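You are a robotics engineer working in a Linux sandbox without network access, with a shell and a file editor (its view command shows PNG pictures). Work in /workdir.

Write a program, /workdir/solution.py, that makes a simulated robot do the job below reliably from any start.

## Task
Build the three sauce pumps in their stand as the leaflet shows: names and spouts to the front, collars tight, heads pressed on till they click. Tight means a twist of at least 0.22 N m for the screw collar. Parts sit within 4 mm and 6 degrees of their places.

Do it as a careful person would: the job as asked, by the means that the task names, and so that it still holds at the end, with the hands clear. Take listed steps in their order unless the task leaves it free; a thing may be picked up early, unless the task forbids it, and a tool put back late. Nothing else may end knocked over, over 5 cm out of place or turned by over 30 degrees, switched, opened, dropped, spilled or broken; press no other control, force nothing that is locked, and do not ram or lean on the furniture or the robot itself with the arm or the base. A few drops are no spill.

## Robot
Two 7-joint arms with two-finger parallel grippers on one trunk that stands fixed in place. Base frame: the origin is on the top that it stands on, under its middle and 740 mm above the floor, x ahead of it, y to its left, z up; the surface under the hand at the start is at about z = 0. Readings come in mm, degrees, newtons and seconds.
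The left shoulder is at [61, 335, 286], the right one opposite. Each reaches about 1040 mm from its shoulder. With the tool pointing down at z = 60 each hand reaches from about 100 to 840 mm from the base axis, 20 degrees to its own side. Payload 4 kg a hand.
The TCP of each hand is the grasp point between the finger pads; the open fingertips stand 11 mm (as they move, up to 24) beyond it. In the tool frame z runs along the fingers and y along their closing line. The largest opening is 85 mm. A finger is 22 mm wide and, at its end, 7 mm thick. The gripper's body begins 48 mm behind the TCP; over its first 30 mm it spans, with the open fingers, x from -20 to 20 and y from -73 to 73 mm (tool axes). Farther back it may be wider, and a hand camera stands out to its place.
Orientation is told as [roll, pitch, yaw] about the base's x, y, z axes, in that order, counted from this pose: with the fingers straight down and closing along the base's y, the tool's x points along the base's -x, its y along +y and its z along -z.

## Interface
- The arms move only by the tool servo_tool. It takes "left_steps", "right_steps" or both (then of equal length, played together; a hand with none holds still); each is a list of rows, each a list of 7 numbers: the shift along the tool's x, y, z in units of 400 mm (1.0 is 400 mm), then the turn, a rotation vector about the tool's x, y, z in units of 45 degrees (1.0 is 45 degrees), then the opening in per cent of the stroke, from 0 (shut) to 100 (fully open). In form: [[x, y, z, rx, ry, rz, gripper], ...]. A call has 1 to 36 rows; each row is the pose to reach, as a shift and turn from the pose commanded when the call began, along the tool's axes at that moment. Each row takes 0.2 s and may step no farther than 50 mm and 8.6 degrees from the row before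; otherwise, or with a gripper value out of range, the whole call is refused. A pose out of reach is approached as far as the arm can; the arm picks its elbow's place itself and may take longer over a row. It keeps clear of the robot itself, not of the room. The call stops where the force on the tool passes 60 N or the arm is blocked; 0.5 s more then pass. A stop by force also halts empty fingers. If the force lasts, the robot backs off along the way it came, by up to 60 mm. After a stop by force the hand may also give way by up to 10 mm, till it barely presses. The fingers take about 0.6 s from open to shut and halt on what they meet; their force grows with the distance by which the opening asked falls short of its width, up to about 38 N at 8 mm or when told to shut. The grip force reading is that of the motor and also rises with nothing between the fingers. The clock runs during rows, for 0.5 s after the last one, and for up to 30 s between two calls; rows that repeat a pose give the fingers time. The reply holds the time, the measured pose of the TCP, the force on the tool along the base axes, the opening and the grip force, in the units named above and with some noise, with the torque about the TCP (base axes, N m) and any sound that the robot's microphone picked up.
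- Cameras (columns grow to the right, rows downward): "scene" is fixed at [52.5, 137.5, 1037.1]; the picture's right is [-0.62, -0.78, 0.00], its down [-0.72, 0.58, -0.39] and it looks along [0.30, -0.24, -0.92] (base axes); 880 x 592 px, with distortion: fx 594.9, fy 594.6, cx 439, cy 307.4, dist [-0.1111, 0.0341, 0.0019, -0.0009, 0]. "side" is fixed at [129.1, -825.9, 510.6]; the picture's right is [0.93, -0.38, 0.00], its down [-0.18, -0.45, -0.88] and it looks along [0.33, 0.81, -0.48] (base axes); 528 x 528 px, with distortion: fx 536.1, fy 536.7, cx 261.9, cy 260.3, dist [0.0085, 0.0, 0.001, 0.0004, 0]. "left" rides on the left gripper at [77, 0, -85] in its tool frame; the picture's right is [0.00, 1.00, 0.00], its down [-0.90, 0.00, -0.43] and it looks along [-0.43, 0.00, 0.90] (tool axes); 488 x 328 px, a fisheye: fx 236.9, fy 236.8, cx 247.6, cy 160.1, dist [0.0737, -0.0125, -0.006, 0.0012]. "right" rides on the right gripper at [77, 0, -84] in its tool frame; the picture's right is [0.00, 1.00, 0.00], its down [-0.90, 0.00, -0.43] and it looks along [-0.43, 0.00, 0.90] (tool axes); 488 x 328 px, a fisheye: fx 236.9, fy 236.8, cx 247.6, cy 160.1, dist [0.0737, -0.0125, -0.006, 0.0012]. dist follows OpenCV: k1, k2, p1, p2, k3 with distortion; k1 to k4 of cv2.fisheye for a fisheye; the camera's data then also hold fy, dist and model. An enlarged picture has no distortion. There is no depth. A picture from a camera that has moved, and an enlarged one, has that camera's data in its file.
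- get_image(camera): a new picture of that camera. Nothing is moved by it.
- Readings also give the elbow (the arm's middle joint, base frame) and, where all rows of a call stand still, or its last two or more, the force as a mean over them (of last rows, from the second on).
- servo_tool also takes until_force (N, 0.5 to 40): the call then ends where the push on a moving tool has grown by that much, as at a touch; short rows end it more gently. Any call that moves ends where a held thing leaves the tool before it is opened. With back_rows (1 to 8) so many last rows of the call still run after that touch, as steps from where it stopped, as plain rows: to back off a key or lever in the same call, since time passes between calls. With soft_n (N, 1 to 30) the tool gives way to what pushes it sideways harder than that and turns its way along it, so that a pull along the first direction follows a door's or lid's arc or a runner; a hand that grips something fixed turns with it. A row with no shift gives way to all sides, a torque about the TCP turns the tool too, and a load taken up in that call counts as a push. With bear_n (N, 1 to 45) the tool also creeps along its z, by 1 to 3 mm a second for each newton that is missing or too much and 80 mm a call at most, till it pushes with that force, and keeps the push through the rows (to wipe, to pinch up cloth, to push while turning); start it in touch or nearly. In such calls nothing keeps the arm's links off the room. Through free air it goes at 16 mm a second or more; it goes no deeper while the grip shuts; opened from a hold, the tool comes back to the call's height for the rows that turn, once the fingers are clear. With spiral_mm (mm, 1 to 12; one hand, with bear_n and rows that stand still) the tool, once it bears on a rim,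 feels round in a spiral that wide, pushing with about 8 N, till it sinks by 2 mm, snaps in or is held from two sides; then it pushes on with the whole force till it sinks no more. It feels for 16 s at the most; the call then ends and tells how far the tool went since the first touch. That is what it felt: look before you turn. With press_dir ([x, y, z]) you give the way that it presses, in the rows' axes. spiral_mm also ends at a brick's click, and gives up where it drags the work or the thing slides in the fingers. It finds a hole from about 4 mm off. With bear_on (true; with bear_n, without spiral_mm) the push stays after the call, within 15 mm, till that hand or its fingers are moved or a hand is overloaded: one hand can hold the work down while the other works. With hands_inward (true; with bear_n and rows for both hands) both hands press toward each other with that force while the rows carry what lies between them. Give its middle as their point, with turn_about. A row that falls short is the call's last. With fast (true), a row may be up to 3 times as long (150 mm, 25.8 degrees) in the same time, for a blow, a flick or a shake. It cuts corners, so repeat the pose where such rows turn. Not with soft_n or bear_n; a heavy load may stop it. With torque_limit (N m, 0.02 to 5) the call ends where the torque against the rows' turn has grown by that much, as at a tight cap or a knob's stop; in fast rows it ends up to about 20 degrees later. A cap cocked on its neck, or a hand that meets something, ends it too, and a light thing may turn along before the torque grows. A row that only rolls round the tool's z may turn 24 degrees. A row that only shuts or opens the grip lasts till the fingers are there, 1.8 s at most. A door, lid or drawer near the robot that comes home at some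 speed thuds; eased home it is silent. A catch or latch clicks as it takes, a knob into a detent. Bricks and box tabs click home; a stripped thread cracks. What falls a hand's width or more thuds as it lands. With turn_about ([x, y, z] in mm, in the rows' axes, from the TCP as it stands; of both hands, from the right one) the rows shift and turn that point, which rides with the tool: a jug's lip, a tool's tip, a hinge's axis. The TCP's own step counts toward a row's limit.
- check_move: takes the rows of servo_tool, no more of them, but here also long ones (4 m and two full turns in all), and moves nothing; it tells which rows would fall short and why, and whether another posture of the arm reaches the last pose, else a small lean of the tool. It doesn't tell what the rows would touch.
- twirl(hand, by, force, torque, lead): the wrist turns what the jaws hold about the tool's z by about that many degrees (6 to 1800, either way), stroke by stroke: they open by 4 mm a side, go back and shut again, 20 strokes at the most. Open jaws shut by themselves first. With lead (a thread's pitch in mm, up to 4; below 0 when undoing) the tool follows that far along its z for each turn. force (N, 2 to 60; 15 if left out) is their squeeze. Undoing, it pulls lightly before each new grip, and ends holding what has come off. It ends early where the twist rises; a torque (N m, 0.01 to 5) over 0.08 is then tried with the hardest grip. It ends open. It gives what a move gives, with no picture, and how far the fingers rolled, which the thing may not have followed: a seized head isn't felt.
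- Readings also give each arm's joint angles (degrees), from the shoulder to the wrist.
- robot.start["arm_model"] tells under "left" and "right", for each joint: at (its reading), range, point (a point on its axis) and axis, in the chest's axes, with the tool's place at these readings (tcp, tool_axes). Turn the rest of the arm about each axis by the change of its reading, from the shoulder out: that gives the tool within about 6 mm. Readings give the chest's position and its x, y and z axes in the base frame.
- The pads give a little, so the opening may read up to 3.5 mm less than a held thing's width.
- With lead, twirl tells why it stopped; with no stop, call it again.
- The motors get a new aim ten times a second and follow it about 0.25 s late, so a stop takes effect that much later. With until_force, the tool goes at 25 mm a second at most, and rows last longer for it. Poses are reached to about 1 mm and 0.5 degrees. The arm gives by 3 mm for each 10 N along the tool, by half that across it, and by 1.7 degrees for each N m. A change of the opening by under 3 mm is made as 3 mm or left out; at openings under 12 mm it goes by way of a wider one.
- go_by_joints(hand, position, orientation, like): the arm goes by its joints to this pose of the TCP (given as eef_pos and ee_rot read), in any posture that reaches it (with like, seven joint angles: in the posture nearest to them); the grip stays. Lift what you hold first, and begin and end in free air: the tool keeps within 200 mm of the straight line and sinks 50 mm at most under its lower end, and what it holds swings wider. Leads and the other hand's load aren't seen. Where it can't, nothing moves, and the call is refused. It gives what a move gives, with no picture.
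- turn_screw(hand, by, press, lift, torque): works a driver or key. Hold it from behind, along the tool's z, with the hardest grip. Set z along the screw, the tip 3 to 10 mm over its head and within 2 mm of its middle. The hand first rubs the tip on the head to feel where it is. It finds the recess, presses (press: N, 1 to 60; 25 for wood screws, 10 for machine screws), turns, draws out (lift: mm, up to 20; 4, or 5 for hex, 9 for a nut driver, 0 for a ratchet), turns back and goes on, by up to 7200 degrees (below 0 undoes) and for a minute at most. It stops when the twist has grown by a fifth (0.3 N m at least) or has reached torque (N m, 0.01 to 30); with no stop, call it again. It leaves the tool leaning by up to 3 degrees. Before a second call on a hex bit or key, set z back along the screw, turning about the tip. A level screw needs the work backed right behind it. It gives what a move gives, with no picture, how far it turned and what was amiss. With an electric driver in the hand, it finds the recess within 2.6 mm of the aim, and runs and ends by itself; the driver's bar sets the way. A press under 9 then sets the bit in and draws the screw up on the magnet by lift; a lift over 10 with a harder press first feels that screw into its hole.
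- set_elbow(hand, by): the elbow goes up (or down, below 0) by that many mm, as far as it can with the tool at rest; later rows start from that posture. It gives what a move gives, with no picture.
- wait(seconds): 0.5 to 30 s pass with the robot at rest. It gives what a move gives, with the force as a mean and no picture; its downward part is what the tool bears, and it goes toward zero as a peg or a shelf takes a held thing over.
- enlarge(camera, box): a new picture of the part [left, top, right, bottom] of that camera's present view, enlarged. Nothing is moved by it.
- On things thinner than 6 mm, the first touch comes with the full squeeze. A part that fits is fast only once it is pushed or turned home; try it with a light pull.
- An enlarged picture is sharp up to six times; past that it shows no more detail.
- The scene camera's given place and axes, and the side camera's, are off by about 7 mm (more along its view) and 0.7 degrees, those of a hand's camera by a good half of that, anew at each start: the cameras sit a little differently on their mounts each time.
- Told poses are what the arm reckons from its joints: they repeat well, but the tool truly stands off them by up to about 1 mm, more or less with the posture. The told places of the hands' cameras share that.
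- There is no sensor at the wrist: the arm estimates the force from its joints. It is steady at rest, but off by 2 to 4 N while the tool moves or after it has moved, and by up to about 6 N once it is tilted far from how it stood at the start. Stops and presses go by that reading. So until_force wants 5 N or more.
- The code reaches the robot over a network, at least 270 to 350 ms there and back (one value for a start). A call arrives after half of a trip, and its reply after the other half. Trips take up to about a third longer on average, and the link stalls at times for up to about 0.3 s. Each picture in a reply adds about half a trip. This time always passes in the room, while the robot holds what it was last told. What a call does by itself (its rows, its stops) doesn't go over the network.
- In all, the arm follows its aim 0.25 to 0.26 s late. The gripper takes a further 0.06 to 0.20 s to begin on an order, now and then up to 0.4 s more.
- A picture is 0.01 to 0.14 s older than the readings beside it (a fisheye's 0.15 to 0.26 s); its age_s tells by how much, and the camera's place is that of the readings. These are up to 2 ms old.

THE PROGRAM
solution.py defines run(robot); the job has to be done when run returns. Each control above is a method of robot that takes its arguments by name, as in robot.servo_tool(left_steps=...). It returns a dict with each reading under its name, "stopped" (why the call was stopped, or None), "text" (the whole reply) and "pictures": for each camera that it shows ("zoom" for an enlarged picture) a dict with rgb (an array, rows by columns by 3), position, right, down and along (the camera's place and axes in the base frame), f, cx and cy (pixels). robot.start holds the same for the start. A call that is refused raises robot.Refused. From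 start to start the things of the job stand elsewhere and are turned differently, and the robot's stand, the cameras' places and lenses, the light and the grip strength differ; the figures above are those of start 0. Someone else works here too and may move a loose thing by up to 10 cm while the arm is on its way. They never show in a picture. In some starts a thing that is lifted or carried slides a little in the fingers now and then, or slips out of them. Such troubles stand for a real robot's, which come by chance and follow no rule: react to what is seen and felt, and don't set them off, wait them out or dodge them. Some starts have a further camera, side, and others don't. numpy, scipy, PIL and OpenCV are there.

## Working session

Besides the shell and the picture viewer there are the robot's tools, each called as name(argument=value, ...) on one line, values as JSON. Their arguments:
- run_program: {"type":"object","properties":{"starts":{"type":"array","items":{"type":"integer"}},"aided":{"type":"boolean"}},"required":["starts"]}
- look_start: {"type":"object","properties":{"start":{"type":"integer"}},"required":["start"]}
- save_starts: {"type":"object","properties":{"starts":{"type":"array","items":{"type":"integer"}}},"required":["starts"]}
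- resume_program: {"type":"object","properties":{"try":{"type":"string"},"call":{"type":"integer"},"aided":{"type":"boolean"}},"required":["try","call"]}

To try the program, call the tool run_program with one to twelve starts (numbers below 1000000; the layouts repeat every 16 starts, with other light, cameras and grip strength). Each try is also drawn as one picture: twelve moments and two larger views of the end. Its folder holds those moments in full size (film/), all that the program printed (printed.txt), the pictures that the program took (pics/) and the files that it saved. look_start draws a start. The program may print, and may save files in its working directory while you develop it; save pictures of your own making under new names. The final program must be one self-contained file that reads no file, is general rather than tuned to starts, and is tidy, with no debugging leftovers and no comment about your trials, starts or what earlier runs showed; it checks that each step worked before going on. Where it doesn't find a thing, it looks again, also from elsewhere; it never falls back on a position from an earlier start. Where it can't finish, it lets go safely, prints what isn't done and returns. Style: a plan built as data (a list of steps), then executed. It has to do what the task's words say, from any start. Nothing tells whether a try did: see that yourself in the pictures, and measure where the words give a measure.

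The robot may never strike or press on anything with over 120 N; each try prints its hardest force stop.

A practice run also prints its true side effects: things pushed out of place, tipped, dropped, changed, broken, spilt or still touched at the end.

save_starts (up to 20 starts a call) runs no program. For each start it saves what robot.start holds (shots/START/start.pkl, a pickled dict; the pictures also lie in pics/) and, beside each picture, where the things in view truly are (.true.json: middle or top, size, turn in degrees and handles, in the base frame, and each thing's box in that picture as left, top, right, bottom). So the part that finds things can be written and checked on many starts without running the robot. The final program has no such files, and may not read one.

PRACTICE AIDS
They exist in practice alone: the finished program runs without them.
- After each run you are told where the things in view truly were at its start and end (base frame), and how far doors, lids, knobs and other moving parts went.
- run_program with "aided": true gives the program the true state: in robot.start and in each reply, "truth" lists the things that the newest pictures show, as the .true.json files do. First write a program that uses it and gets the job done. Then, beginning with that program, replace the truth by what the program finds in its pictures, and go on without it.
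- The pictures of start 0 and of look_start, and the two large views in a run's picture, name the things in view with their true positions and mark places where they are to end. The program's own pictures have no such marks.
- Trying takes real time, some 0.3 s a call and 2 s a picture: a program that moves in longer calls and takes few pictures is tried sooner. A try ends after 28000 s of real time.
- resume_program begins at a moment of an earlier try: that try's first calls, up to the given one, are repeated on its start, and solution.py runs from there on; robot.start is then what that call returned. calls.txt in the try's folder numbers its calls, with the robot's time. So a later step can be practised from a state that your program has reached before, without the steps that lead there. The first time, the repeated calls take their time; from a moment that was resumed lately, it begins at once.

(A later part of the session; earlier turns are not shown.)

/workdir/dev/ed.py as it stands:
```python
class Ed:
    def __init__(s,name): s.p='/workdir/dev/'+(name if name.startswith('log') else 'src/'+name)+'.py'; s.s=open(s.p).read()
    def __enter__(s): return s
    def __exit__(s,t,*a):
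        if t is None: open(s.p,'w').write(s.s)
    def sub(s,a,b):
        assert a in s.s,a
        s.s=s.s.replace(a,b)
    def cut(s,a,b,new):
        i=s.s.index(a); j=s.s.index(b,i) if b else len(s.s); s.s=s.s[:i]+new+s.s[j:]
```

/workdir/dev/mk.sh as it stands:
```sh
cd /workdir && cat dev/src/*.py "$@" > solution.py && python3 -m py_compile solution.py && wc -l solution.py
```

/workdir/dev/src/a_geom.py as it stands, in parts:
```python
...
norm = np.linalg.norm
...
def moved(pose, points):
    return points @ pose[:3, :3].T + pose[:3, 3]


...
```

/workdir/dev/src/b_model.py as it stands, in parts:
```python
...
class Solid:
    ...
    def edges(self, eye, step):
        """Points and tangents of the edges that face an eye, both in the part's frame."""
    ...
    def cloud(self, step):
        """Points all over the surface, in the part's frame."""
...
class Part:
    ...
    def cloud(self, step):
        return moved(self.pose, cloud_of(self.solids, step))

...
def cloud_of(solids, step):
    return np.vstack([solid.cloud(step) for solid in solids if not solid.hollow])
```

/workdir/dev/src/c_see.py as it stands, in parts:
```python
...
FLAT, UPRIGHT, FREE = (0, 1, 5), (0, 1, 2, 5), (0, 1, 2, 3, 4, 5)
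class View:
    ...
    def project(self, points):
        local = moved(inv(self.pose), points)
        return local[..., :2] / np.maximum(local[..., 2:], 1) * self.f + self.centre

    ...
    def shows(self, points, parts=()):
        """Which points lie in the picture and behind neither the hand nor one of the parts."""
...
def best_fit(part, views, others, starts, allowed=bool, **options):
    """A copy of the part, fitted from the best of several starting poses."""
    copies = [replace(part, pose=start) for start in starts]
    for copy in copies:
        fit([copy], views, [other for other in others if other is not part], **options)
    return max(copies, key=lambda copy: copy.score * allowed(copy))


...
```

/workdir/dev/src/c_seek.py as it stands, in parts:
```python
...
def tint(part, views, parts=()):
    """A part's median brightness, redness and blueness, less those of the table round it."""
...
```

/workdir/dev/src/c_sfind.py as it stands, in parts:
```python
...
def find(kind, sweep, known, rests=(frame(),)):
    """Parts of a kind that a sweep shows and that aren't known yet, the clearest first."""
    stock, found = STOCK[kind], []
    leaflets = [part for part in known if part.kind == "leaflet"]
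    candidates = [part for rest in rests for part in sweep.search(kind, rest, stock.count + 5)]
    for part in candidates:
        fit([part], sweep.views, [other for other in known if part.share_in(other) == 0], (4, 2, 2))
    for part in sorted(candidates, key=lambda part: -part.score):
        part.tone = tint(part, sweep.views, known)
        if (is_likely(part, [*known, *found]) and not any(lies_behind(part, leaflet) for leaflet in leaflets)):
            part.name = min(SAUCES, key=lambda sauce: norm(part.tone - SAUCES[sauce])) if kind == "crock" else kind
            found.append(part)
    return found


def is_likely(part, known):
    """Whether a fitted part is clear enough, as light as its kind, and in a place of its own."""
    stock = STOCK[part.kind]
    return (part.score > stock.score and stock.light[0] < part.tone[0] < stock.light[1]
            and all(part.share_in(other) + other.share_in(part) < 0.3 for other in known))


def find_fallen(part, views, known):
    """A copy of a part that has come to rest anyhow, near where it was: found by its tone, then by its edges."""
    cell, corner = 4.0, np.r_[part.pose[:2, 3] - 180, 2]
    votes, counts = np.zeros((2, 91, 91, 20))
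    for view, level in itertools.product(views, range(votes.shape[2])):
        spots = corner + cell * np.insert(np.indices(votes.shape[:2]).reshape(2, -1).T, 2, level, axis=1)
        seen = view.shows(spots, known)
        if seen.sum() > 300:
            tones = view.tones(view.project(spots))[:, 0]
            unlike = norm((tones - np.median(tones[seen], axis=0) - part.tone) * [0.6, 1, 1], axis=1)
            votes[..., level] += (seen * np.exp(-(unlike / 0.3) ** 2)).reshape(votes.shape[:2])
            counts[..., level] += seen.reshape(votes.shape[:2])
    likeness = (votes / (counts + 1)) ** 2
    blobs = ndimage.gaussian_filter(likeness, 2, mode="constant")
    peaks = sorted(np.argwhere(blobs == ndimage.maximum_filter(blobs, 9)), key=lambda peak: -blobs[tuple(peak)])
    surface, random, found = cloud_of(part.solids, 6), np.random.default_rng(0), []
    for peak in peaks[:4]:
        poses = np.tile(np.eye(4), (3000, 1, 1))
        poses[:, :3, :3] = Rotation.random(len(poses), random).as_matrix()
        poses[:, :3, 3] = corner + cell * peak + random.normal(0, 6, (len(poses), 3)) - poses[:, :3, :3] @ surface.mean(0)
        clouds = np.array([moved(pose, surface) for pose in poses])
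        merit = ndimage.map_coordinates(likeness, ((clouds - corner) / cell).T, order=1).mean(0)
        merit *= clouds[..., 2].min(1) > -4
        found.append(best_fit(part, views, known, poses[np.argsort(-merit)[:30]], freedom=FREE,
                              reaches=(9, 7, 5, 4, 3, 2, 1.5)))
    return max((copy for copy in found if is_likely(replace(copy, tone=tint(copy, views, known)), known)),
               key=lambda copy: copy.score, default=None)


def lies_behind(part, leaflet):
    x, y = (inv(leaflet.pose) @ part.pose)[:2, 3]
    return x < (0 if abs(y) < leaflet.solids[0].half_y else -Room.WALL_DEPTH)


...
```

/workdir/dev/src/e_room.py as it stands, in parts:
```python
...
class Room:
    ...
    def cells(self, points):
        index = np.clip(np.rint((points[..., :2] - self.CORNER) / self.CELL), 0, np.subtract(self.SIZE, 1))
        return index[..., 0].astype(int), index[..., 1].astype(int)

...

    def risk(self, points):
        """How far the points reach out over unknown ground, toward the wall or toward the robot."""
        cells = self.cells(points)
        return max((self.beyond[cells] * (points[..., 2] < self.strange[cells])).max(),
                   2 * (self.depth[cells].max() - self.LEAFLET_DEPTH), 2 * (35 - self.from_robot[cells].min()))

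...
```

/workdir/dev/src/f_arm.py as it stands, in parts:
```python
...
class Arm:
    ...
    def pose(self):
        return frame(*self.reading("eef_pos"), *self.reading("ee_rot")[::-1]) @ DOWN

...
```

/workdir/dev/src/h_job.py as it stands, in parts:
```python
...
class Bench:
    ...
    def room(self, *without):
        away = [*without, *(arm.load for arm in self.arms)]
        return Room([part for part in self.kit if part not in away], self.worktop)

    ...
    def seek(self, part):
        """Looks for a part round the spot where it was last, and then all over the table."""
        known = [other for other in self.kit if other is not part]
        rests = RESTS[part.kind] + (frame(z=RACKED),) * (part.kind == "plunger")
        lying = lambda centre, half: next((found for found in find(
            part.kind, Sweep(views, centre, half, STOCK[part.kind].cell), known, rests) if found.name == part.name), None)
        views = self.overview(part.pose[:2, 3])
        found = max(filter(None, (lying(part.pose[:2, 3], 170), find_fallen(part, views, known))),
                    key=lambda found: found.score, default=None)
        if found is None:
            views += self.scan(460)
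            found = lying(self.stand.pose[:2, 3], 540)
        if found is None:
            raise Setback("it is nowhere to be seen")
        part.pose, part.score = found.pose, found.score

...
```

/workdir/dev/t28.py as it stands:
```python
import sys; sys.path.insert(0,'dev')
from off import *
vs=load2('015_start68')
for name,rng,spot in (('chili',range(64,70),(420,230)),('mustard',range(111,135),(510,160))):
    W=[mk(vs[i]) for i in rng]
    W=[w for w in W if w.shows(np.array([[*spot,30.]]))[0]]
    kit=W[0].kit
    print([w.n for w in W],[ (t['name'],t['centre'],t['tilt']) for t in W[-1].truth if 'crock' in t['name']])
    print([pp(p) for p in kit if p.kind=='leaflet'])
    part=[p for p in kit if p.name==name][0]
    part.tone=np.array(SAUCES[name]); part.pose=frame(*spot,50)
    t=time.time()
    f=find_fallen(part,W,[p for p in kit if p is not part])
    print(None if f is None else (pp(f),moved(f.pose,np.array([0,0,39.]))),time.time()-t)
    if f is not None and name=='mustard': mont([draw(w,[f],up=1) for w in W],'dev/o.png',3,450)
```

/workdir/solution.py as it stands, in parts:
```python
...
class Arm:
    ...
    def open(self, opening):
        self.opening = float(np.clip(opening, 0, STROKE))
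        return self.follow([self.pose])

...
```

View /workdir/dev/o.png

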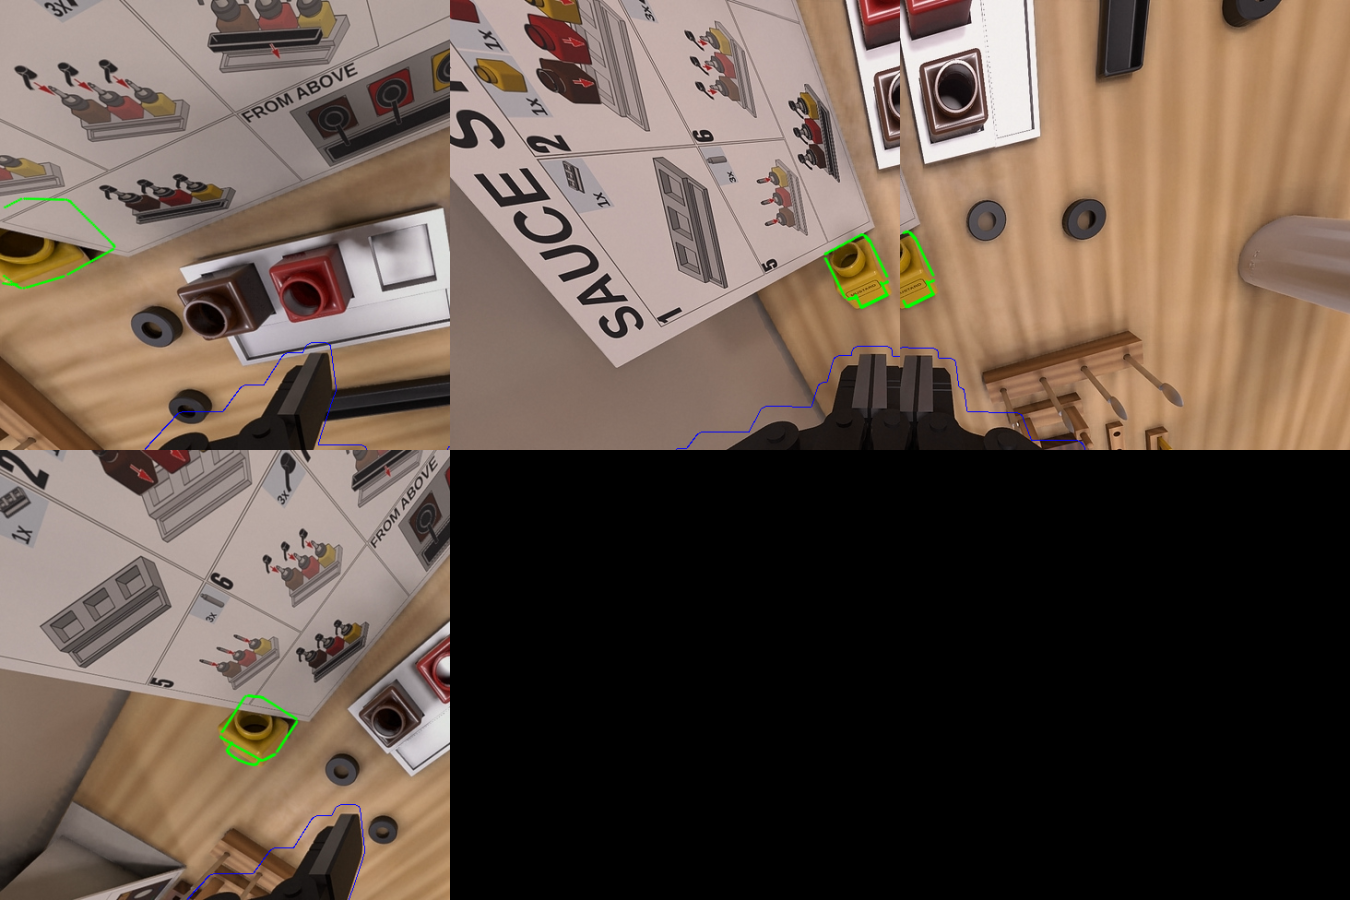

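```bash
cd /workdir && cat > dev/e.py <<'E'
import sys; sys.path.insert(0,'dev')
from ed import Ed
with Ed('c_sfind') as e:
    e.cut('def find_fallen(','def lies_behind(','''def likeness_map(part, views, known, corner, cell):
    """For a block of cells over the table, how well the views agree that a part's tone is there."""
    votes, counts = np.zeros((2, 91, 91, 30))
    for view, level in itertools.product(views, range(votes.shape[2])):
        spots = corner + cell * np.insert(np.indices(votes.shape[:2]).reshape(2, -1).T, 2, level, axis=1)
        seen = view.shows(spots, known)
        if seen.sum() > 300:
            tones = view.tones(view.project(spots))[:, 0]
            unlike = norm((tones - np.median(tones[seen], axis=0) - part.tone) * [0.6, 1, 1], axis=1)
            votes[..., level] += (seen * np.exp(-(unlike / 0.3) ** 2)).reshape(votes.shape[:2])
            counts[..., level] += seen.reshape(votes.shape[:2])
    return (votes / (counts + 1)) ** 2


def find_fallen(part, views, known, room):
    """A copy of a part that has come to rest anyhow near where it was: found by its tone, then by its edges."""
    cell, corner = 4.0, np.r_[part.pose[:2, 3] - 180, 2]
    likeness = likeness_map(part, views, known, corner, cell)
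    blobs = ndimage.gaussian_filter(likeness, 2, mode="constant")
    spots = corner + cell * np.argwhere((blobs == ndimage.maximum_filter(blobs, 9)) & (blobs > 0.01))
    spots = sorted(spots[room.fall(spots[:, None]) < 60],
                   key=lambda spot: -blobs[tuple(np.int32((spot - corner) / cell))])
    surface, random, found = cloud_of(part.solids, 6), np.random.default_rng(0), []
    for spot in spots[:3]:
        poses = np.tile(np.eye(4), (4000, 1, 1))
        poses[:, :3, :3] = Rotation.random(len(poses), random).as_matrix()
        poses[:, :3, 3] = random.normal(spot, 8, (len(poses), 3)) - poses[:, :3, :3] @ surface.mean(0)
        clouds = np.array([moved(pose, surface) for pose in poses])
        falls = np.outer(room.fall(clouds), [0, 0, 1])
        poses[:, :3, 3] -= falls
        merit = ndimage.map_coordinates(likeness, ((clouds - falls[:, None] - corner) / cell).T, order=1).mean(0)
        found.append(best_fit(part, views, known, poses[np.argsort(-merit)[:40]], freedom=FREE,
                              allowed=lambda copy: abs(room.fall(copy.cloud(3))) < 6, reaches=(9, 7, 5, 4, 3, 2, 1.5)))
    return max((copy for copy in found if abs(room.fall(copy.cloud(3))) < 6
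                and is_likely(replace(copy, tone=tint(copy, views, known)), known)),
               key=lambda copy: copy.score, default=None)


''')
    e.sub('''        if (is_likely(part, [*known, *found]) and not any(lies_behind(part, leaflet) for leaflet in leaflets)):''','''        if is_likely(part, [*known, *found]) and not any(lies_behind(part, leaflet) for leaflet in leaflets):''')
with Ed('e_room') as e:
    e.sub('''    def risk(self''','''    def fall(self, points):
        """How far the points can sink together till one of them rests on something."""
        return (points[..., 2] - self.heights[0][self.cells(points)]).min(axis=-1)

    def risk(self''')
with Ed('h_job') as e:
    e.sub('find_fallen(part, views, known))','find_fallen(part, views, known, self.room(part)))')
E
python dev/e.py; sed -i 's/f=find_fallen(part,W,\[p for p in kit if p is not part\])/kn=[p for p in kit if p is not part]; f=find_fallen(part,W,kn,Room(kn,np.empty((0,3))))/' dev/t28.py; OMP_NUM_THREADS=1 python dev/t28.py
```

```text
[156] [('steak crock', [418.0, 38.0, 47.0], 0), ('chili crock', [401.0, 245.0, 28.0], 90), ('mustard crock', [552.0, 278.0, 39.0], 0)]
['leaflet xyz [491.13 -70.65   0.  ] yaw -180.0 lean 0.0 score 0.50']
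('crock xyz [424.05 205.83  64.44] yaw -116.5 lean 132.7 score 0.42', array([404.93, 227.17,  37.99])) 5.985063076019287
[295, 306, 307, 326] [('steak crock', [418.0, 38.0, 47.0], 0), ('chili crock', [407.0, -49.0, 47.0], 0), ('mustard crock', [526.0, 180.0, 45.0], 48)]
['leaflet xyz [491.13 -70.65   0.  ] yaw -180.0 lean 0.0 score 0.50']
('crock xyz [522.86 231.23  33.98] yaw 9.4 lean 68.6 score 0.37', array([526.79, 195.13,  48.21])) 23.819929122924805
```

```bash
cd /workdir && sh dev/mk.sh dev/log.py && python -c "import ast;ast.parse(open('solution.py').read())"
```

```text
1698 solution.py
```

run_program(starts=[64,67,68,74,78,7,72,73], aided=true)

```text
start 64: the program ran to its end; ended at 1088 s after 410 calls; force stops 0; side effects: none; picture: runs/017_start64/film.png
truly, at the start (base frame, mm): pump stand middle [452.0, -25.0, 13.0], turned -90.0 degrees; steak crock middle [512.0, 288.0, 39.0], turned 87.0 degrees; pump barrel middle [637.0, -300.0, 45.0], turned 135.0 degrees; pump plunger middle [263.0, -255.0, 30.0], turned -103.0 degrees; chili crock middle [494.0, 170.0, 39.0], turned 82.0 degrees; pump barrel middle [214.0, -397.0, 45.0], turned -54.0 degrees; pump plunger middle [327.0, -270.0, 30.0], turned -103.0 degrees; mustard crock middle [424.0, 379.0, 39.0], turned -153.0 degrees; pump barrel middle [554.0, -322.0, 45.0], turned -178.0 degrees; pump plunger middle [391.0, -286.0, 30.0], turned -103.0 degrees; drip pan middle [180.0, -39.0, 9.0], turned -121.0 degrees; screw collar middle [394.0, 187.0, 9.0], turned 70.0 degrees; pump head middle [325.0, -140.0, 11.0], turned -86.0 degrees; screw collar middle [255.0, 160.0, 9.0], turned -68.0 degrees; pump head middle [401.0, -202.0, 11.0], turned -88.0 degrees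; screw collar middle [308.0, 319.0, 9.0], turned -147.0 degrees
truly, at the end (base frame, mm): pump stand middle [452.0, -25.0, 13.0], turned -90.0 degrees; steak crock middle [362.0, -9.0, 36.0], turned -39.0 degrees; pump barrel middle [478.0, -32.0, 67.0], turned 47.0 degrees; pump plunger middle [263.0, -255.0, 30.0], turned -103.0 degrees; chili crock middle [479.0, -30.0, 51.0], turned -90.0 degrees; pump barrel middle [477.0, -114.0, 63.0], turned 21.0 degrees; pump plunger middle [327.0, -270.0, 30.0], turned -103.0 degrees; mustard crock middle [477.0, -113.0, 47.0], turned -90.0 degrees; pump barrel middle [353.0, -22.0, 34.0], turned 135.0 degrees; pump plunger middle [322.0, -62.0, 27.0], turned -32.0 degrees; drip pan middle [180.0, -39.0, 9.0], turned -121.0 degrees; screw collar middle [340.0, -38.0, 30.0], turned -150.0 degrees; pump head middle [325.0, -140.0, 11.0], turned -86.0 degrees; screw collar middle [479.0, -36.0, 87.0], turned -158.0 degrees; pump head middle [401.0, -202.0, 11.0], turned -88.0 degrees; screw collar middle [477.0, -113.0, 84.0], turned 81.0 degrees
steak plunger: it stops 12 mm over its seat
steak plunger: the barrel is not where it was
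steak plunger: it slipped from the fingers
steak plunger: no hand can take it as it lies
steak plunger: no hand can take it as it lies
steak plunger: no hand can take it as it lies
steak plunger: no hand can take it as it lies
steak plunger: no hand can take it as it lies
steak plunger: no hand can take it as it lies
Not done: steak plunger, chili plunger, mustard plunger, steak head, chili head, mustard head, drip pan

start 67: the program ran to its end; ended at 1318 s after 608 calls; force stops 0; side effects: pump drip is still touched; picture: runs/017_start67/film.png
truly, at the start (base frame, mm): pump stand middle [399.0, -124.0, 13.0], turned -90.0 degrees; steak crock middle [192.0, 3.0, 39.0], turned -95.0 degrees; pump barrel middle [252.0, -459.0, 45.0], turned 115.0 degrees; pump plunger middle [390.0, -359.0, 30.0], turned -89.0 degrees; chili crock middle [544.0, 230.0, 39.0], turned -72.0 degrees; pump barrel middle [563.0, -434.0, 45.0], turned -23.0 degrees; pump plunger middle [456.0, -358.0, 30.0], turned -89.0 degrees; mustard crock middle [173.0, 101.0, 39.0], turned -131.0 degrees; pump barrel middle [208.0, -384.0, 45.0], turned 9.0 degrees; pump plunger middle [522.0, -357.0, 30.0], turned -89.0 degrees; drip pan middle [151.0, -205.0, 9.0], turned 20.0 degrees; screw collar middle [434.0, 81.0, 9.0], turned -110.0 degrees; pump head middle [237.0, -304.0, 11.0], turned -106.0 degrees; screw collar middle [274.0, 4.0, 9.0], turned -74.0 degrees; pump head middle [388.0, -291.0, 11.0], turned -91.0 degrees; screw collar middle [422.0, 236.0, 9.0], turned -143.0 degrees
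truly, at the end (base frame, mm): pump stand middle [399.0, -124.0, 13.0], turned -90.0 degrees; steak crock middle [424.0, -36.0, 47.0], turned -89.0 degrees; pump barrel middle [427.0, -213.0, 63.0], turned 134.0 degrees; pump plunger middle [424.0, -35.0, 113.0], turned -14.0 degrees; chili crock middle [426.0, -124.0, 47.0], turned -88.0 degrees; pump barrel middle [426.0, -124.0, 63.0], turned -110.0 degrees; pump plunger middle [426.0, -124.0, 113.0], turned 30.0 degrees; mustard crock middle [426.0, -212.0, 47.0], turned -89.0 degrees; pump barrel middle [424.0, -35.0, 63.0], turned -40.0 degrees; pump plunger middle [427.0, -213.0, 113.0], turned 15.0 degrees; drip pan middle [152.0, -206.0, 9.0], turned 20.0 degrees; screw collar middle [426.0, -124.0, 84.0], turned -149.0 degrees; pump head middle [403.0, -213.0, 141.0], turned -90.0 degrees; screw collar middle [424.0, -36.0, 84.0], turned 171.0 degrees; pump head middle [400.0, -35.0, 141.0], turned -91.0 degrees; screw collar middle [426.0, -212.0, 84.0], turned 178.0 degrees
drip pan: the left arm finds no clear way
drip pan: the left arm finds no clear way
drip pan: the left arm finds no clear way
drip pan: the left arm finds no clear way
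drip pan: the left arm finds no clear way
drip pan: the left arm finds no clear way
drip pan: the left arm finds no clear way
drip pan: the left arm finds no clear way
the left arm finds no clear way
Not done: drip pan

start 68: the program ran to its end; ended at 1545 s after 757 calls; force stops 0; side effects: none; picture: runs/017_start68/film.png
truly, at the start (base frame, mm): pump stand middle [380.0, -45.0, 13.0], turned -97.0 degrees; steak crock middle [437.0, 248.0, 39.0], turned 113.0 degrees; pump barrel middle [148.0, -401.0, 45.0], turned 137.0 degrees; pump plunger middle [284.0, -328.0, 30.0], turned -86.0 degrees; chili crock middle [122.0, -71.0, 39.0], turned -173.0 degrees; pump barrel middle [438.0, -429.0, 47.0], turned 10.0 degrees; pump plunger middle [350.0, -323.0, 30.0], turned -86.0 degrees; mustard crock middle [552.0, 278.0, 39.0], turned 170.0 degrees; pump barrel middle [233.0, -387.0, 45.0], turned 71.0 degrees; pump plunger middle [416.0, -318.0, 30.0], turned -86.0 degrees; drip pan middle [222.0, -53.0, 9.0], turned -100.0 degrees; screw collar middle [412.0, 163.0, 9.0], turned -107.0 degrees; pump head middle [186.0, -220.0, 11.0], turned -81.0 degrees; screw collar middle [115.0, 47.0, 9.0], turned -165.0 degrees; pump head middle [295.0, -259.0, 11.0], turned -94.0 degrees; screw collar middle [297.0, 202.0, 9.0], turned -122.0 degrees
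truly, at the end (base frame, mm): pump stand middle [380.0, -45.0, 13.0], turned -97.0 degrees; steak crock middle [418.0, 39.0, 47.0], turned -97.0 degrees; pump barrel middle [396.0, -136.0, 63.0], turned 70.0 degrees; pump plunger middle [396.0, -137.0, 113.0], turned -52.0 degrees; chili crock middle [406.0, -49.0, 47.0], turned -97.0 degrees; pump barrel middle [406.0, -50.0, 63.0], turned -41.0 degrees; pump plunger middle [406.0, -50.0, 113.0], turned 38.0 degrees; mustard crock middle [395.0, -136.0, 47.0], turned -97.0 degrees; pump barrel middle [418.0, 39.0, 63.0], turned 35.0 degrees; pump plunger middle [418.0, 39.0, 113.0], turned 46.0 degrees; drip pan middle [340.0, -45.0, 19.0], turned 82.0 degrees; screw collar middle [418.0, 39.0, 84.0], turned 115.0 degrees; pump head middle [372.0, -133.0, 141.0], turned -98.0 degrees; screw collar middle [395.0, -136.0, 84.0], turned 12.0 degrees; pump head middle [382.0, -47.0, 141.0], turned -98.0 degrees; screw collar middle [406.0, -49.0, 84.0], turned 143.0 degrees
chili crock: it slipped from the fingers
chili crock: its name can't be made out where it stood
chili barrel: it lies otherwise than it seemed
steak head: it sits 1 mm aside, 1 mm high and 7 degrees off
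drip pan: it slipped from the fingers
drip pan: it sits 5 mm aside, -0 mm high and 1 degrees off
drip pan: no hand can take it as it lies
drip pan: no hand can take it as it lies
drip pan: no hand can take it as it lies
drip pan: no hand can take it as it lies
drip pan: no hand can take it as it lies
drip pan: no hand can take it as it lies
Not done: drip pan

start 74: the program ran to its end; ended at 2160 s after 974 calls; force stops 0; side effects: none; picture: runs/017_start74/film.png
truly, at the start (base frame, mm): pump stand middle [395.0, -400.0, 13.0], turned -94.0 degrees; steak crock middle [484.0, -87.0, 39.0], turned -54.0 degrees; pump barrel middle [244.0, -490.0, 45.0], turned -66.0 degrees; pump plunger middle [339.0, -689.0, 30.0], turned -86.0 degrees; chili crock middle [386.0, -201.0, 39.0], turned -69.0 degrees; pump barrel middle [346.0, -805.0, 45.0], turned 72.0 degrees; pump plunger middle [405.0, -684.0, 30.0], turned -86.0 degrees; mustard crock middle [355.0, -30.0, 39.0], turned -166.0 degrees; pump barrel middle [606.0, -728.0, 45.0], turned -90.0 degrees; pump plunger middle [471.0, -679.0, 30.0], turned -86.0 degrees; drip pan middle [172.0, -403.0, 9.0], turned 93.0 degrees; screw collar middle [387.0, -119.0, 9.0], turned -72.0 degrees; pump head middle [245.0, -585.0, 11.0], turned 27.0 degrees; screw collar middle [255.0, -233.0, 9.0], turned 27.0 degrees; pump head middle [328.0, -593.0, 11.0], turned -73.0 degrees; screw collar middle [156.0, -136.0, 9.0], turned -56.0 degrees
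truly, at the end (base frame, mm): pump stand middle [395.0, -400.0, 13.0], turned -94.0 degrees; steak crock middle [427.0, -315.0, 47.0], turned -94.0 degrees; pump barrel middle [427.0, -314.0, 63.0], turned -25.0 degrees; pump plunger middle [415.0, -490.0, 113.0], turned -19.0 degrees; chili crock middle [421.0, -402.0, 47.0], turned -93.0 degrees; pump barrel middle [415.0, -490.0, 63.0], turned -29.0 degrees; pump plunger middle [427.0, -314.0, 113.0], turned -4.0 degrees; mustard crock middle [415.0, -490.0, 47.0], turned -93.0 degrees; pump barrel middle [421.0, -402.0, 63.0], turned 58.0 degrees; pump plunger middle [420.0, -403.0, 113.0], turned -4.0 degrees; drip pan middle [375.0, -135.0, 9.0], turned 63.0 degrees; screw collar middle [421.0, -402.0, 84.0], turned -118.0 degrees; pump head middle [391.0, -488.0, 141.0], turned -94.0 degrees; screw collar middle [427.0, -315.0, 84.0], turned 164.0 degrees; pump head middle [404.0, -312.0, 141.0], turned -94.0 degrees; screw collar middle [415.0, -490.0, 84.0], turned 6.0 degrees
drip pan: no hand can take it as it lies
drip pan: no hand can take it as it lies
drip pan: no hand can take it as it lies
drip pan: no hand can take it as it lies
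drip pan: no hand can take it as it lies
drip pan: no hand can take it as it lies
drip pan: no hand can take it as it lies
drip pan: it slipped from the fingers
Not done: drip pan

start 78: the program ran to its end; ended at 1685 s after 639 calls; force stops 1, the hardest at 67 N; side effects: none; picture: runs/017_start78/film.png
truly, at the start (base frame, mm): pump stand middle [394.0, -519.0, 13.0], turned -94.0 degrees; steak crock middle [604.0, -147.0, 39.0], turned 10.0 degrees; pump barrel middle [237.0, -868.0, 45.0], turned -32.0 degrees; pump plunger middle [385.0, -776.0, 30.0], turned -87.0 degrees; chili crock middle [234.0, -172.0, 39.0], turned -105.0 degrees; pump barrel middle [302.0, -817.0, 45.0], turned 92.0 degrees; pump plunger middle [451.0, -773.0, 30.0], turned -87.0 degrees; mustard crock middle [473.0, -263.0, 39.0], turned -56.0 degrees; pump barrel middle [213.0, -733.0, 45.0], turned 129.0 degrees; pump plunger middle [517.0, -769.0, 30.0], turned -87.0 degrees; drip pan middle [190.0, -526.0, 9.0], turned -119.0 degrees; screw collar middle [387.0, -225.0, 9.0], turned -94.0 degrees; pump head middle [307.0, -706.0, 11.0], turned -103.0 degrees; screw collar middle [297.0, -320.0, 9.0], turned -63.0 degrees; pump head middle [409.0, -695.0, 11.0], turned -88.0 degrees; screw collar middle [222.0, -309.0, 9.0], turned -104.0 degrees
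truly, at the end (base frame, mm): pump stand middle [394.0, -519.0, 13.0], turned -94.0 degrees; steak crock middle [426.0, -434.0, 47.0], turned -94.0 degrees; pump barrel middle [354.0, -460.0, 39.0], turned 176.0 degrees; pump plunger middle [426.0, -435.0, 113.0], turned -18.0 degrees; chili crock middle [421.0, -517.0, 50.0], turned -94.0 degrees; pump barrel middle [421.0, -514.0, 66.0], turned 86.0 degrees; pump plunger middle [422.0, -507.0, 116.0], turned -33.0 degrees; mustard crock middle [353.0, -476.0, 39.0], turned 176.0 degrees; pump barrel middle [426.0, -435.0, 63.0], turned 110.0 degrees; pump plunger middle [357.0, -409.0, 38.0], turned 178.0 degrees; drip pan middle [190.0, -526.0, 9.0], turned -119.0 degrees; screw collar middle [356.0, -439.0, 39.0], turned 175.0 degrees; pump head middle [307.0, -706.0, 11.0], turned -103.0 degrees; screw collar middle [426.0, -434.0, 84.0], turned 14.0 degrees; pump head middle [409.0, -695.0, 11.0], turned -88.0 degrees; screw collar middle [421.0, -512.0, 87.0], turned 121.0 degrees
mustard plunger: it stops 16 mm over its seat
mustard plunger: the barrel is not where it was
mustard plunger: the right arm stopped on its way: stopped in row 9 (right hand): the force on the tool passed its limit at 67 N (the readings are from after the stop); the commanded pose is now the measured one
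mustard plunger: it slipped from the fingers
mustard plunger: it is nowhere to be seen
mustard plunger: it is nowhere to be seen
mustard plunger: it is nowhere to be seen
mustard plunger: it is nowhere to be seen
mustard plunger: it is nowhere to be seen
Not done: mustard plunger, steak head, chili head, mustard head, drip pan

start 7: the program ran to its end; ended at 1370 s after 615 calls; force stops 0; side effects: pump drip is still touched; picture: runs/017_start7/film.png
truly, at the start (base frame, mm): pump stand middle [376.0, -459.0, 13.0], turned -89.0 degrees; steak crock middle [466.0, -113.0, 39.0], turned 70.0 degrees; pump barrel middle [137.0, -446.0, 45.0], turned 2.0 degrees; pump plunger middle [289.0, -733.0, 30.0], turned -92.0 degrees; chili crock middle [333.0, -274.0, 39.0], turned -79.0 degrees; pump barrel middle [198.0, -773.0, 45.0], turned 55.0 degrees; pump plunger middle [355.0, -735.0, 30.0], turned -92.0 degrees; mustard crock middle [427.0, -250.0, 39.0], turned -54.0 degrees; pump barrel middle [519.0, -807.0, 45.0], turned -27.0 degrees; pump plunger middle [421.0, -737.0, 30.0], turned -92.0 degrees; drip pan middle [231.0, -481.0, 9.0], turned -87.0 degrees; screw collar middle [332.0, -139.0, 9.0], turned -102.0 degrees; pump head middle [221.0, -660.0, 11.0], turned -107.0 degrees; screw collar middle [226.0, -243.0, 9.0], turned -96.0 degrees; pump head middle [328.0, -639.0, 11.0], turned -73.0 degrees; screw collar middle [141.0, -228.0, 9.0], turned -66.0 degrees
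truly, at the end (base frame, mm): pump stand middle [376.0, -459.0, 13.0], turned -89.0 degrees; steak crock middle [399.0, -370.0, 47.0], turned -88.0 degrees; pump barrel middle [400.0, -371.0, 63.0], turned 93.0 degrees; pump plunger middle [402.0, -545.0, 113.0], turned -29.0 degrees; chili crock middle [402.0, -459.0, 47.0], turned -87.0 degrees; pump barrel middle [402.0, -458.0, 63.0], turned -5.0 degrees; pump plunger middle [400.0, -371.0, 113.0], turned -14.0 degrees; mustard crock middle [403.0, -546.0, 47.0], turned -88.0 degrees; pump barrel middle [403.0, -545.0, 63.0], turned -135.0 degrees; pump plunger middle [402.0, -458.0, 113.0], turned -13.0 degrees; drip pan middle [432.0, -183.0, 298.0], turned -30.0 degrees; screw collar middle [402.0, -459.0, 84.0], turned 130.0 degrees; pump head middle [378.0, -545.0, 141.0], turned -89.0 degrees; screw collar middle [399.0, -370.0, 84.0], turned 60.0 degrees; pump head middle [376.0, -371.0, 141.0], turned -89.0 degrees; screw collar middle [403.0, -546.0, 84.0], turned -13.0 degrees
drip pan: the right arm stopped on its way: out of reach
drip pan: the right arm stopped on its way: out of reach
drip pan: the right arm stopped on its way: out of reach
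drip pan: the right arm stopped on its way: out of reach
drip pan: the right arm stopped on its way: out of reach
drip pan: the right arm stopped on its way: out of reach
drip pan: the right arm stopped on its way: out of reach
drip pan: the right arm stopped on its way: out of reach
the right arm stopped on its way: out of reach
Not done: drip pan

start 72: the program ran to its end; ended at 1080 s after 410 calls; force stops 8, the hardest at 102 N; side effects: pump plunger0 is still touched; pump barrel1 is still touched; picture: runs/017_start72/film.png
truly, at the start (base frame, mm): pump stand middle [415.0, -524.0, 13.0], turned -90.0 degrees; steak crock middle [542.0, -153.0, 39.0], turned 96.0 degrees; pump barrel middle [266.0, -864.0, 45.0], turned 65.0 degrees; pump plunger middle [396.0, -793.0, 30.0], turned -89.0 degrees; chili crock middle [157.0, -394.0, 39.0], turned -80.0 degrees; pump barrel middle [209.0, -708.0, 45.0], turned 63.0 degrees; pump plunger middle [462.0, -792.0, 30.0], turned -89.0 degrees; mustard crock middle [469.0, -321.0, 39.0], turned -53.0 degrees; pump barrel middle [330.0, -905.0, 45.0], turned 14.0 degrees; pump plunger middle [528.0, -791.0, 30.0], turned -89.0 degrees; drip pan middle [208.0, -546.0, 9.0], turned -134.0 degrees; screw collar middle [338.0, -292.0, 9.0], turned -180.0 degrees; pump head middle [324.0, -758.0, 11.0], turned -1.0 degrees; screw collar middle [304.0, -369.0, 9.0], turned 86.0 degrees; pump head middle [407.0, -712.0, 11.0], turned 62.0 degrees; screw collar middle [337.0, -189.0, 9.0], turned 63.0 degrees
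truly, at the end (base frame, mm): pump stand middle [415.0, -524.0, 13.0], turned -90.0 degrees; steak crock middle [418.0, -375.0, 254.0], turned -100.0 degrees; pump barrel middle [442.0, -524.0, 63.0], turned -12.0 degrees; pump plunger middle [417.0, -368.0, 321.0], turned -21.0 degrees; chili crock middle [441.0, -524.0, 47.0], turned -90.0 degrees; pump barrel middle [417.0, -374.0, 270.0], turned 43.0 degrees; pump plunger middle [462.0, -792.0, 30.0], turned -89.0 degrees; mustard crock middle [441.0, -612.0, 47.0], turned -89.0 degrees; pump barrel middle [442.0, -613.0, 63.0], turned 158.0 degrees; pump plunger middle [528.0, -791.0, 30.0], turned -89.0 degrees; drip pan middle [208.0, -546.0, 9.0], turned -134.0 degrees; screw collar middle [441.0, -524.0, 84.0], turned -27.0 degrees; pump head middle [324.0, -758.0, 11.0], turned -1.0 degrees; screw collar middle [417.0, -371.0, 291.0], turned -85.0 degrees; pump head middle [407.0, -712.0, 11.0], turned 62.0 degrees; screw collar middle [441.0, -612.0, 84.0], turned 7.0 degrees
chili crock: its name can't be made out where it stood
mustard crock: it is not where it was
steak plunger: it stops 16 mm over its seat
steak plunger: the barrel is not where it was
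steak plunger: the right arm stopped on its way: stopped in row 4 (right hand): the force on the tool passed its limit at 75 N (the readings are from after the stop); the commanded pose is now the measured one
steak plunger: the right arm stopped on its way: stopped in row 11 (right hand): the force on the tool passed its limit at 72 N (the readings are from after the stop); the commanded pose is now the measured one
steak plunger: the right arm stopped on its way: stopped in row 11 (right hand): the force on the tool passed its limit at 65 N (the readings are from after the stop); the commanded pose is now the measured one
steak plunger: the right arm stopped on its way: stopped in row 11 (right hand): the force on the tool passed its limit at 63 N (the readings are from after the stop); the commanded pose is now the measured one
steak plunger: the right arm stopped on its way: stopped in row 13 (right hand): the force on the tool passed its limit at 102 N (the readings are from after the stop); the commanded pose is now the measured one
steak plunger: the right arm stopped on its way: stopped in row 10 (right hand): the force on the tool passed its limit at 91 N (the readings are from after the stop); the commanded pose is now the measured one
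steak plunger: the right arm stopped on its way: stopped in row 10 (right hand): the force on the tool passed its limit at 73 N (the readings are from after the stop); the commanded pose is now the measured one
the right arm stopped on its way: stopped in row 10 (right hand): the force on the tool passed its limit at 72 N (the readings are from after the stop); the commanded pose is now the measured one
Not done: steak plunger, chili plunger, mustard plunger, steak head, chili head, mustard head, drip pan

start 73: the program ran to its end; ended at 2378 s after 1048 calls; force stops 0; side effects: none; picture: runs/017_start73/film.png
truly, at the start (base frame, mm): pump stand middle [456.0, -471.0, 13.0], turned -90.0 degrees; steak crock middle [567.0, -68.0, 39.0], turned -115.0 degrees; pump barrel middle [127.0, -656.0, 45.0], turned -28.0 degrees; pump plunger middle [322.0, -701.0, 30.0], turned -92.0 degrees; chili crock middle [450.0, -243.0, 39.0], turned -86.0 degrees; pump barrel middle [600.0, -758.0, 45.0], turned 24.0 degrees; pump plunger middle [388.0, -704.0, 30.0], turned -92.0 degrees; mustard crock middle [563.0, -179.0, 39.0], turned -156.0 degrees; pump barrel middle [519.0, -749.0, 45.0], turned -159.0 degrees; pump plunger middle [454.0, -706.0, 30.0], turned -92.0 degrees; drip pan middle [216.0, -473.0, 9.0], turned 32.0 degrees; screw collar middle [384.0, -106.0, 9.0], turned -117.0 degrees; pump head middle [237.0, -651.0, 11.0], turned -115.0 degrees; screw collar middle [334.0, -277.0, 9.0], turned 108.0 degrees; pump head middle [373.0, -640.0, 11.0], turned -94.0 degrees; screw collar middle [191.0, -242.0, 9.0], turned -102.0 degrees
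truly, at the end (base frame, mm): pump stand middle [456.0, -471.0, 13.0], turned -90.0 degrees; steak crock middle [482.0, -384.0, 47.0], turned -89.0 degrees; pump barrel middle [481.0, -559.0, 63.0], turned -87.0 degrees; pump plunger middle [481.0, -559.0, 113.0], turned -30.0 degrees; chili crock middle [481.0, -472.0, 47.0], turned -90.0 degrees; pump barrel middle [481.0, -473.0, 63.0], turned -97.0 degrees; pump plunger middle [481.0, -472.0, 113.0], turned -15.0 degrees; mustard crock middle [481.0, -559.0, 47.0], turned -90.0 degrees; pump barrel middle [482.0, -383.0, 63.0], turned 127.0 degrees; pump plunger middle [482.0, -384.0, 113.0], turned -61.0 degrees; drip pan middle [358.0, -200.0, 9.0], turned 30.0 degrees; screw collar middle [481.0, -559.0, 84.0], turned 82.0 degrees; pump head middle [457.0, -559.0, 141.0], turned -90.0 degrees; screw collar middle [482.0, -384.0, 84.0], turned -96.0 degrees; pump head middle [457.0, -472.0, 141.0], turned -91.0 degrees; screw collar middle [481.0, -472.0, 84.0], turned 129.0 degrees
drip pan: no hand can take it as it lies
drip pan: no hand can take it as it lies
drip pan: no hand can take it as it lies
drip pan: no hand can take it as it lies
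drip pan: no hand can take it as it lies
drip pan: no hand can take it as it lies
drip pan: no hand can take it as it lies
drip pan: no hand can take it as it lies
Not done: drip pan
```

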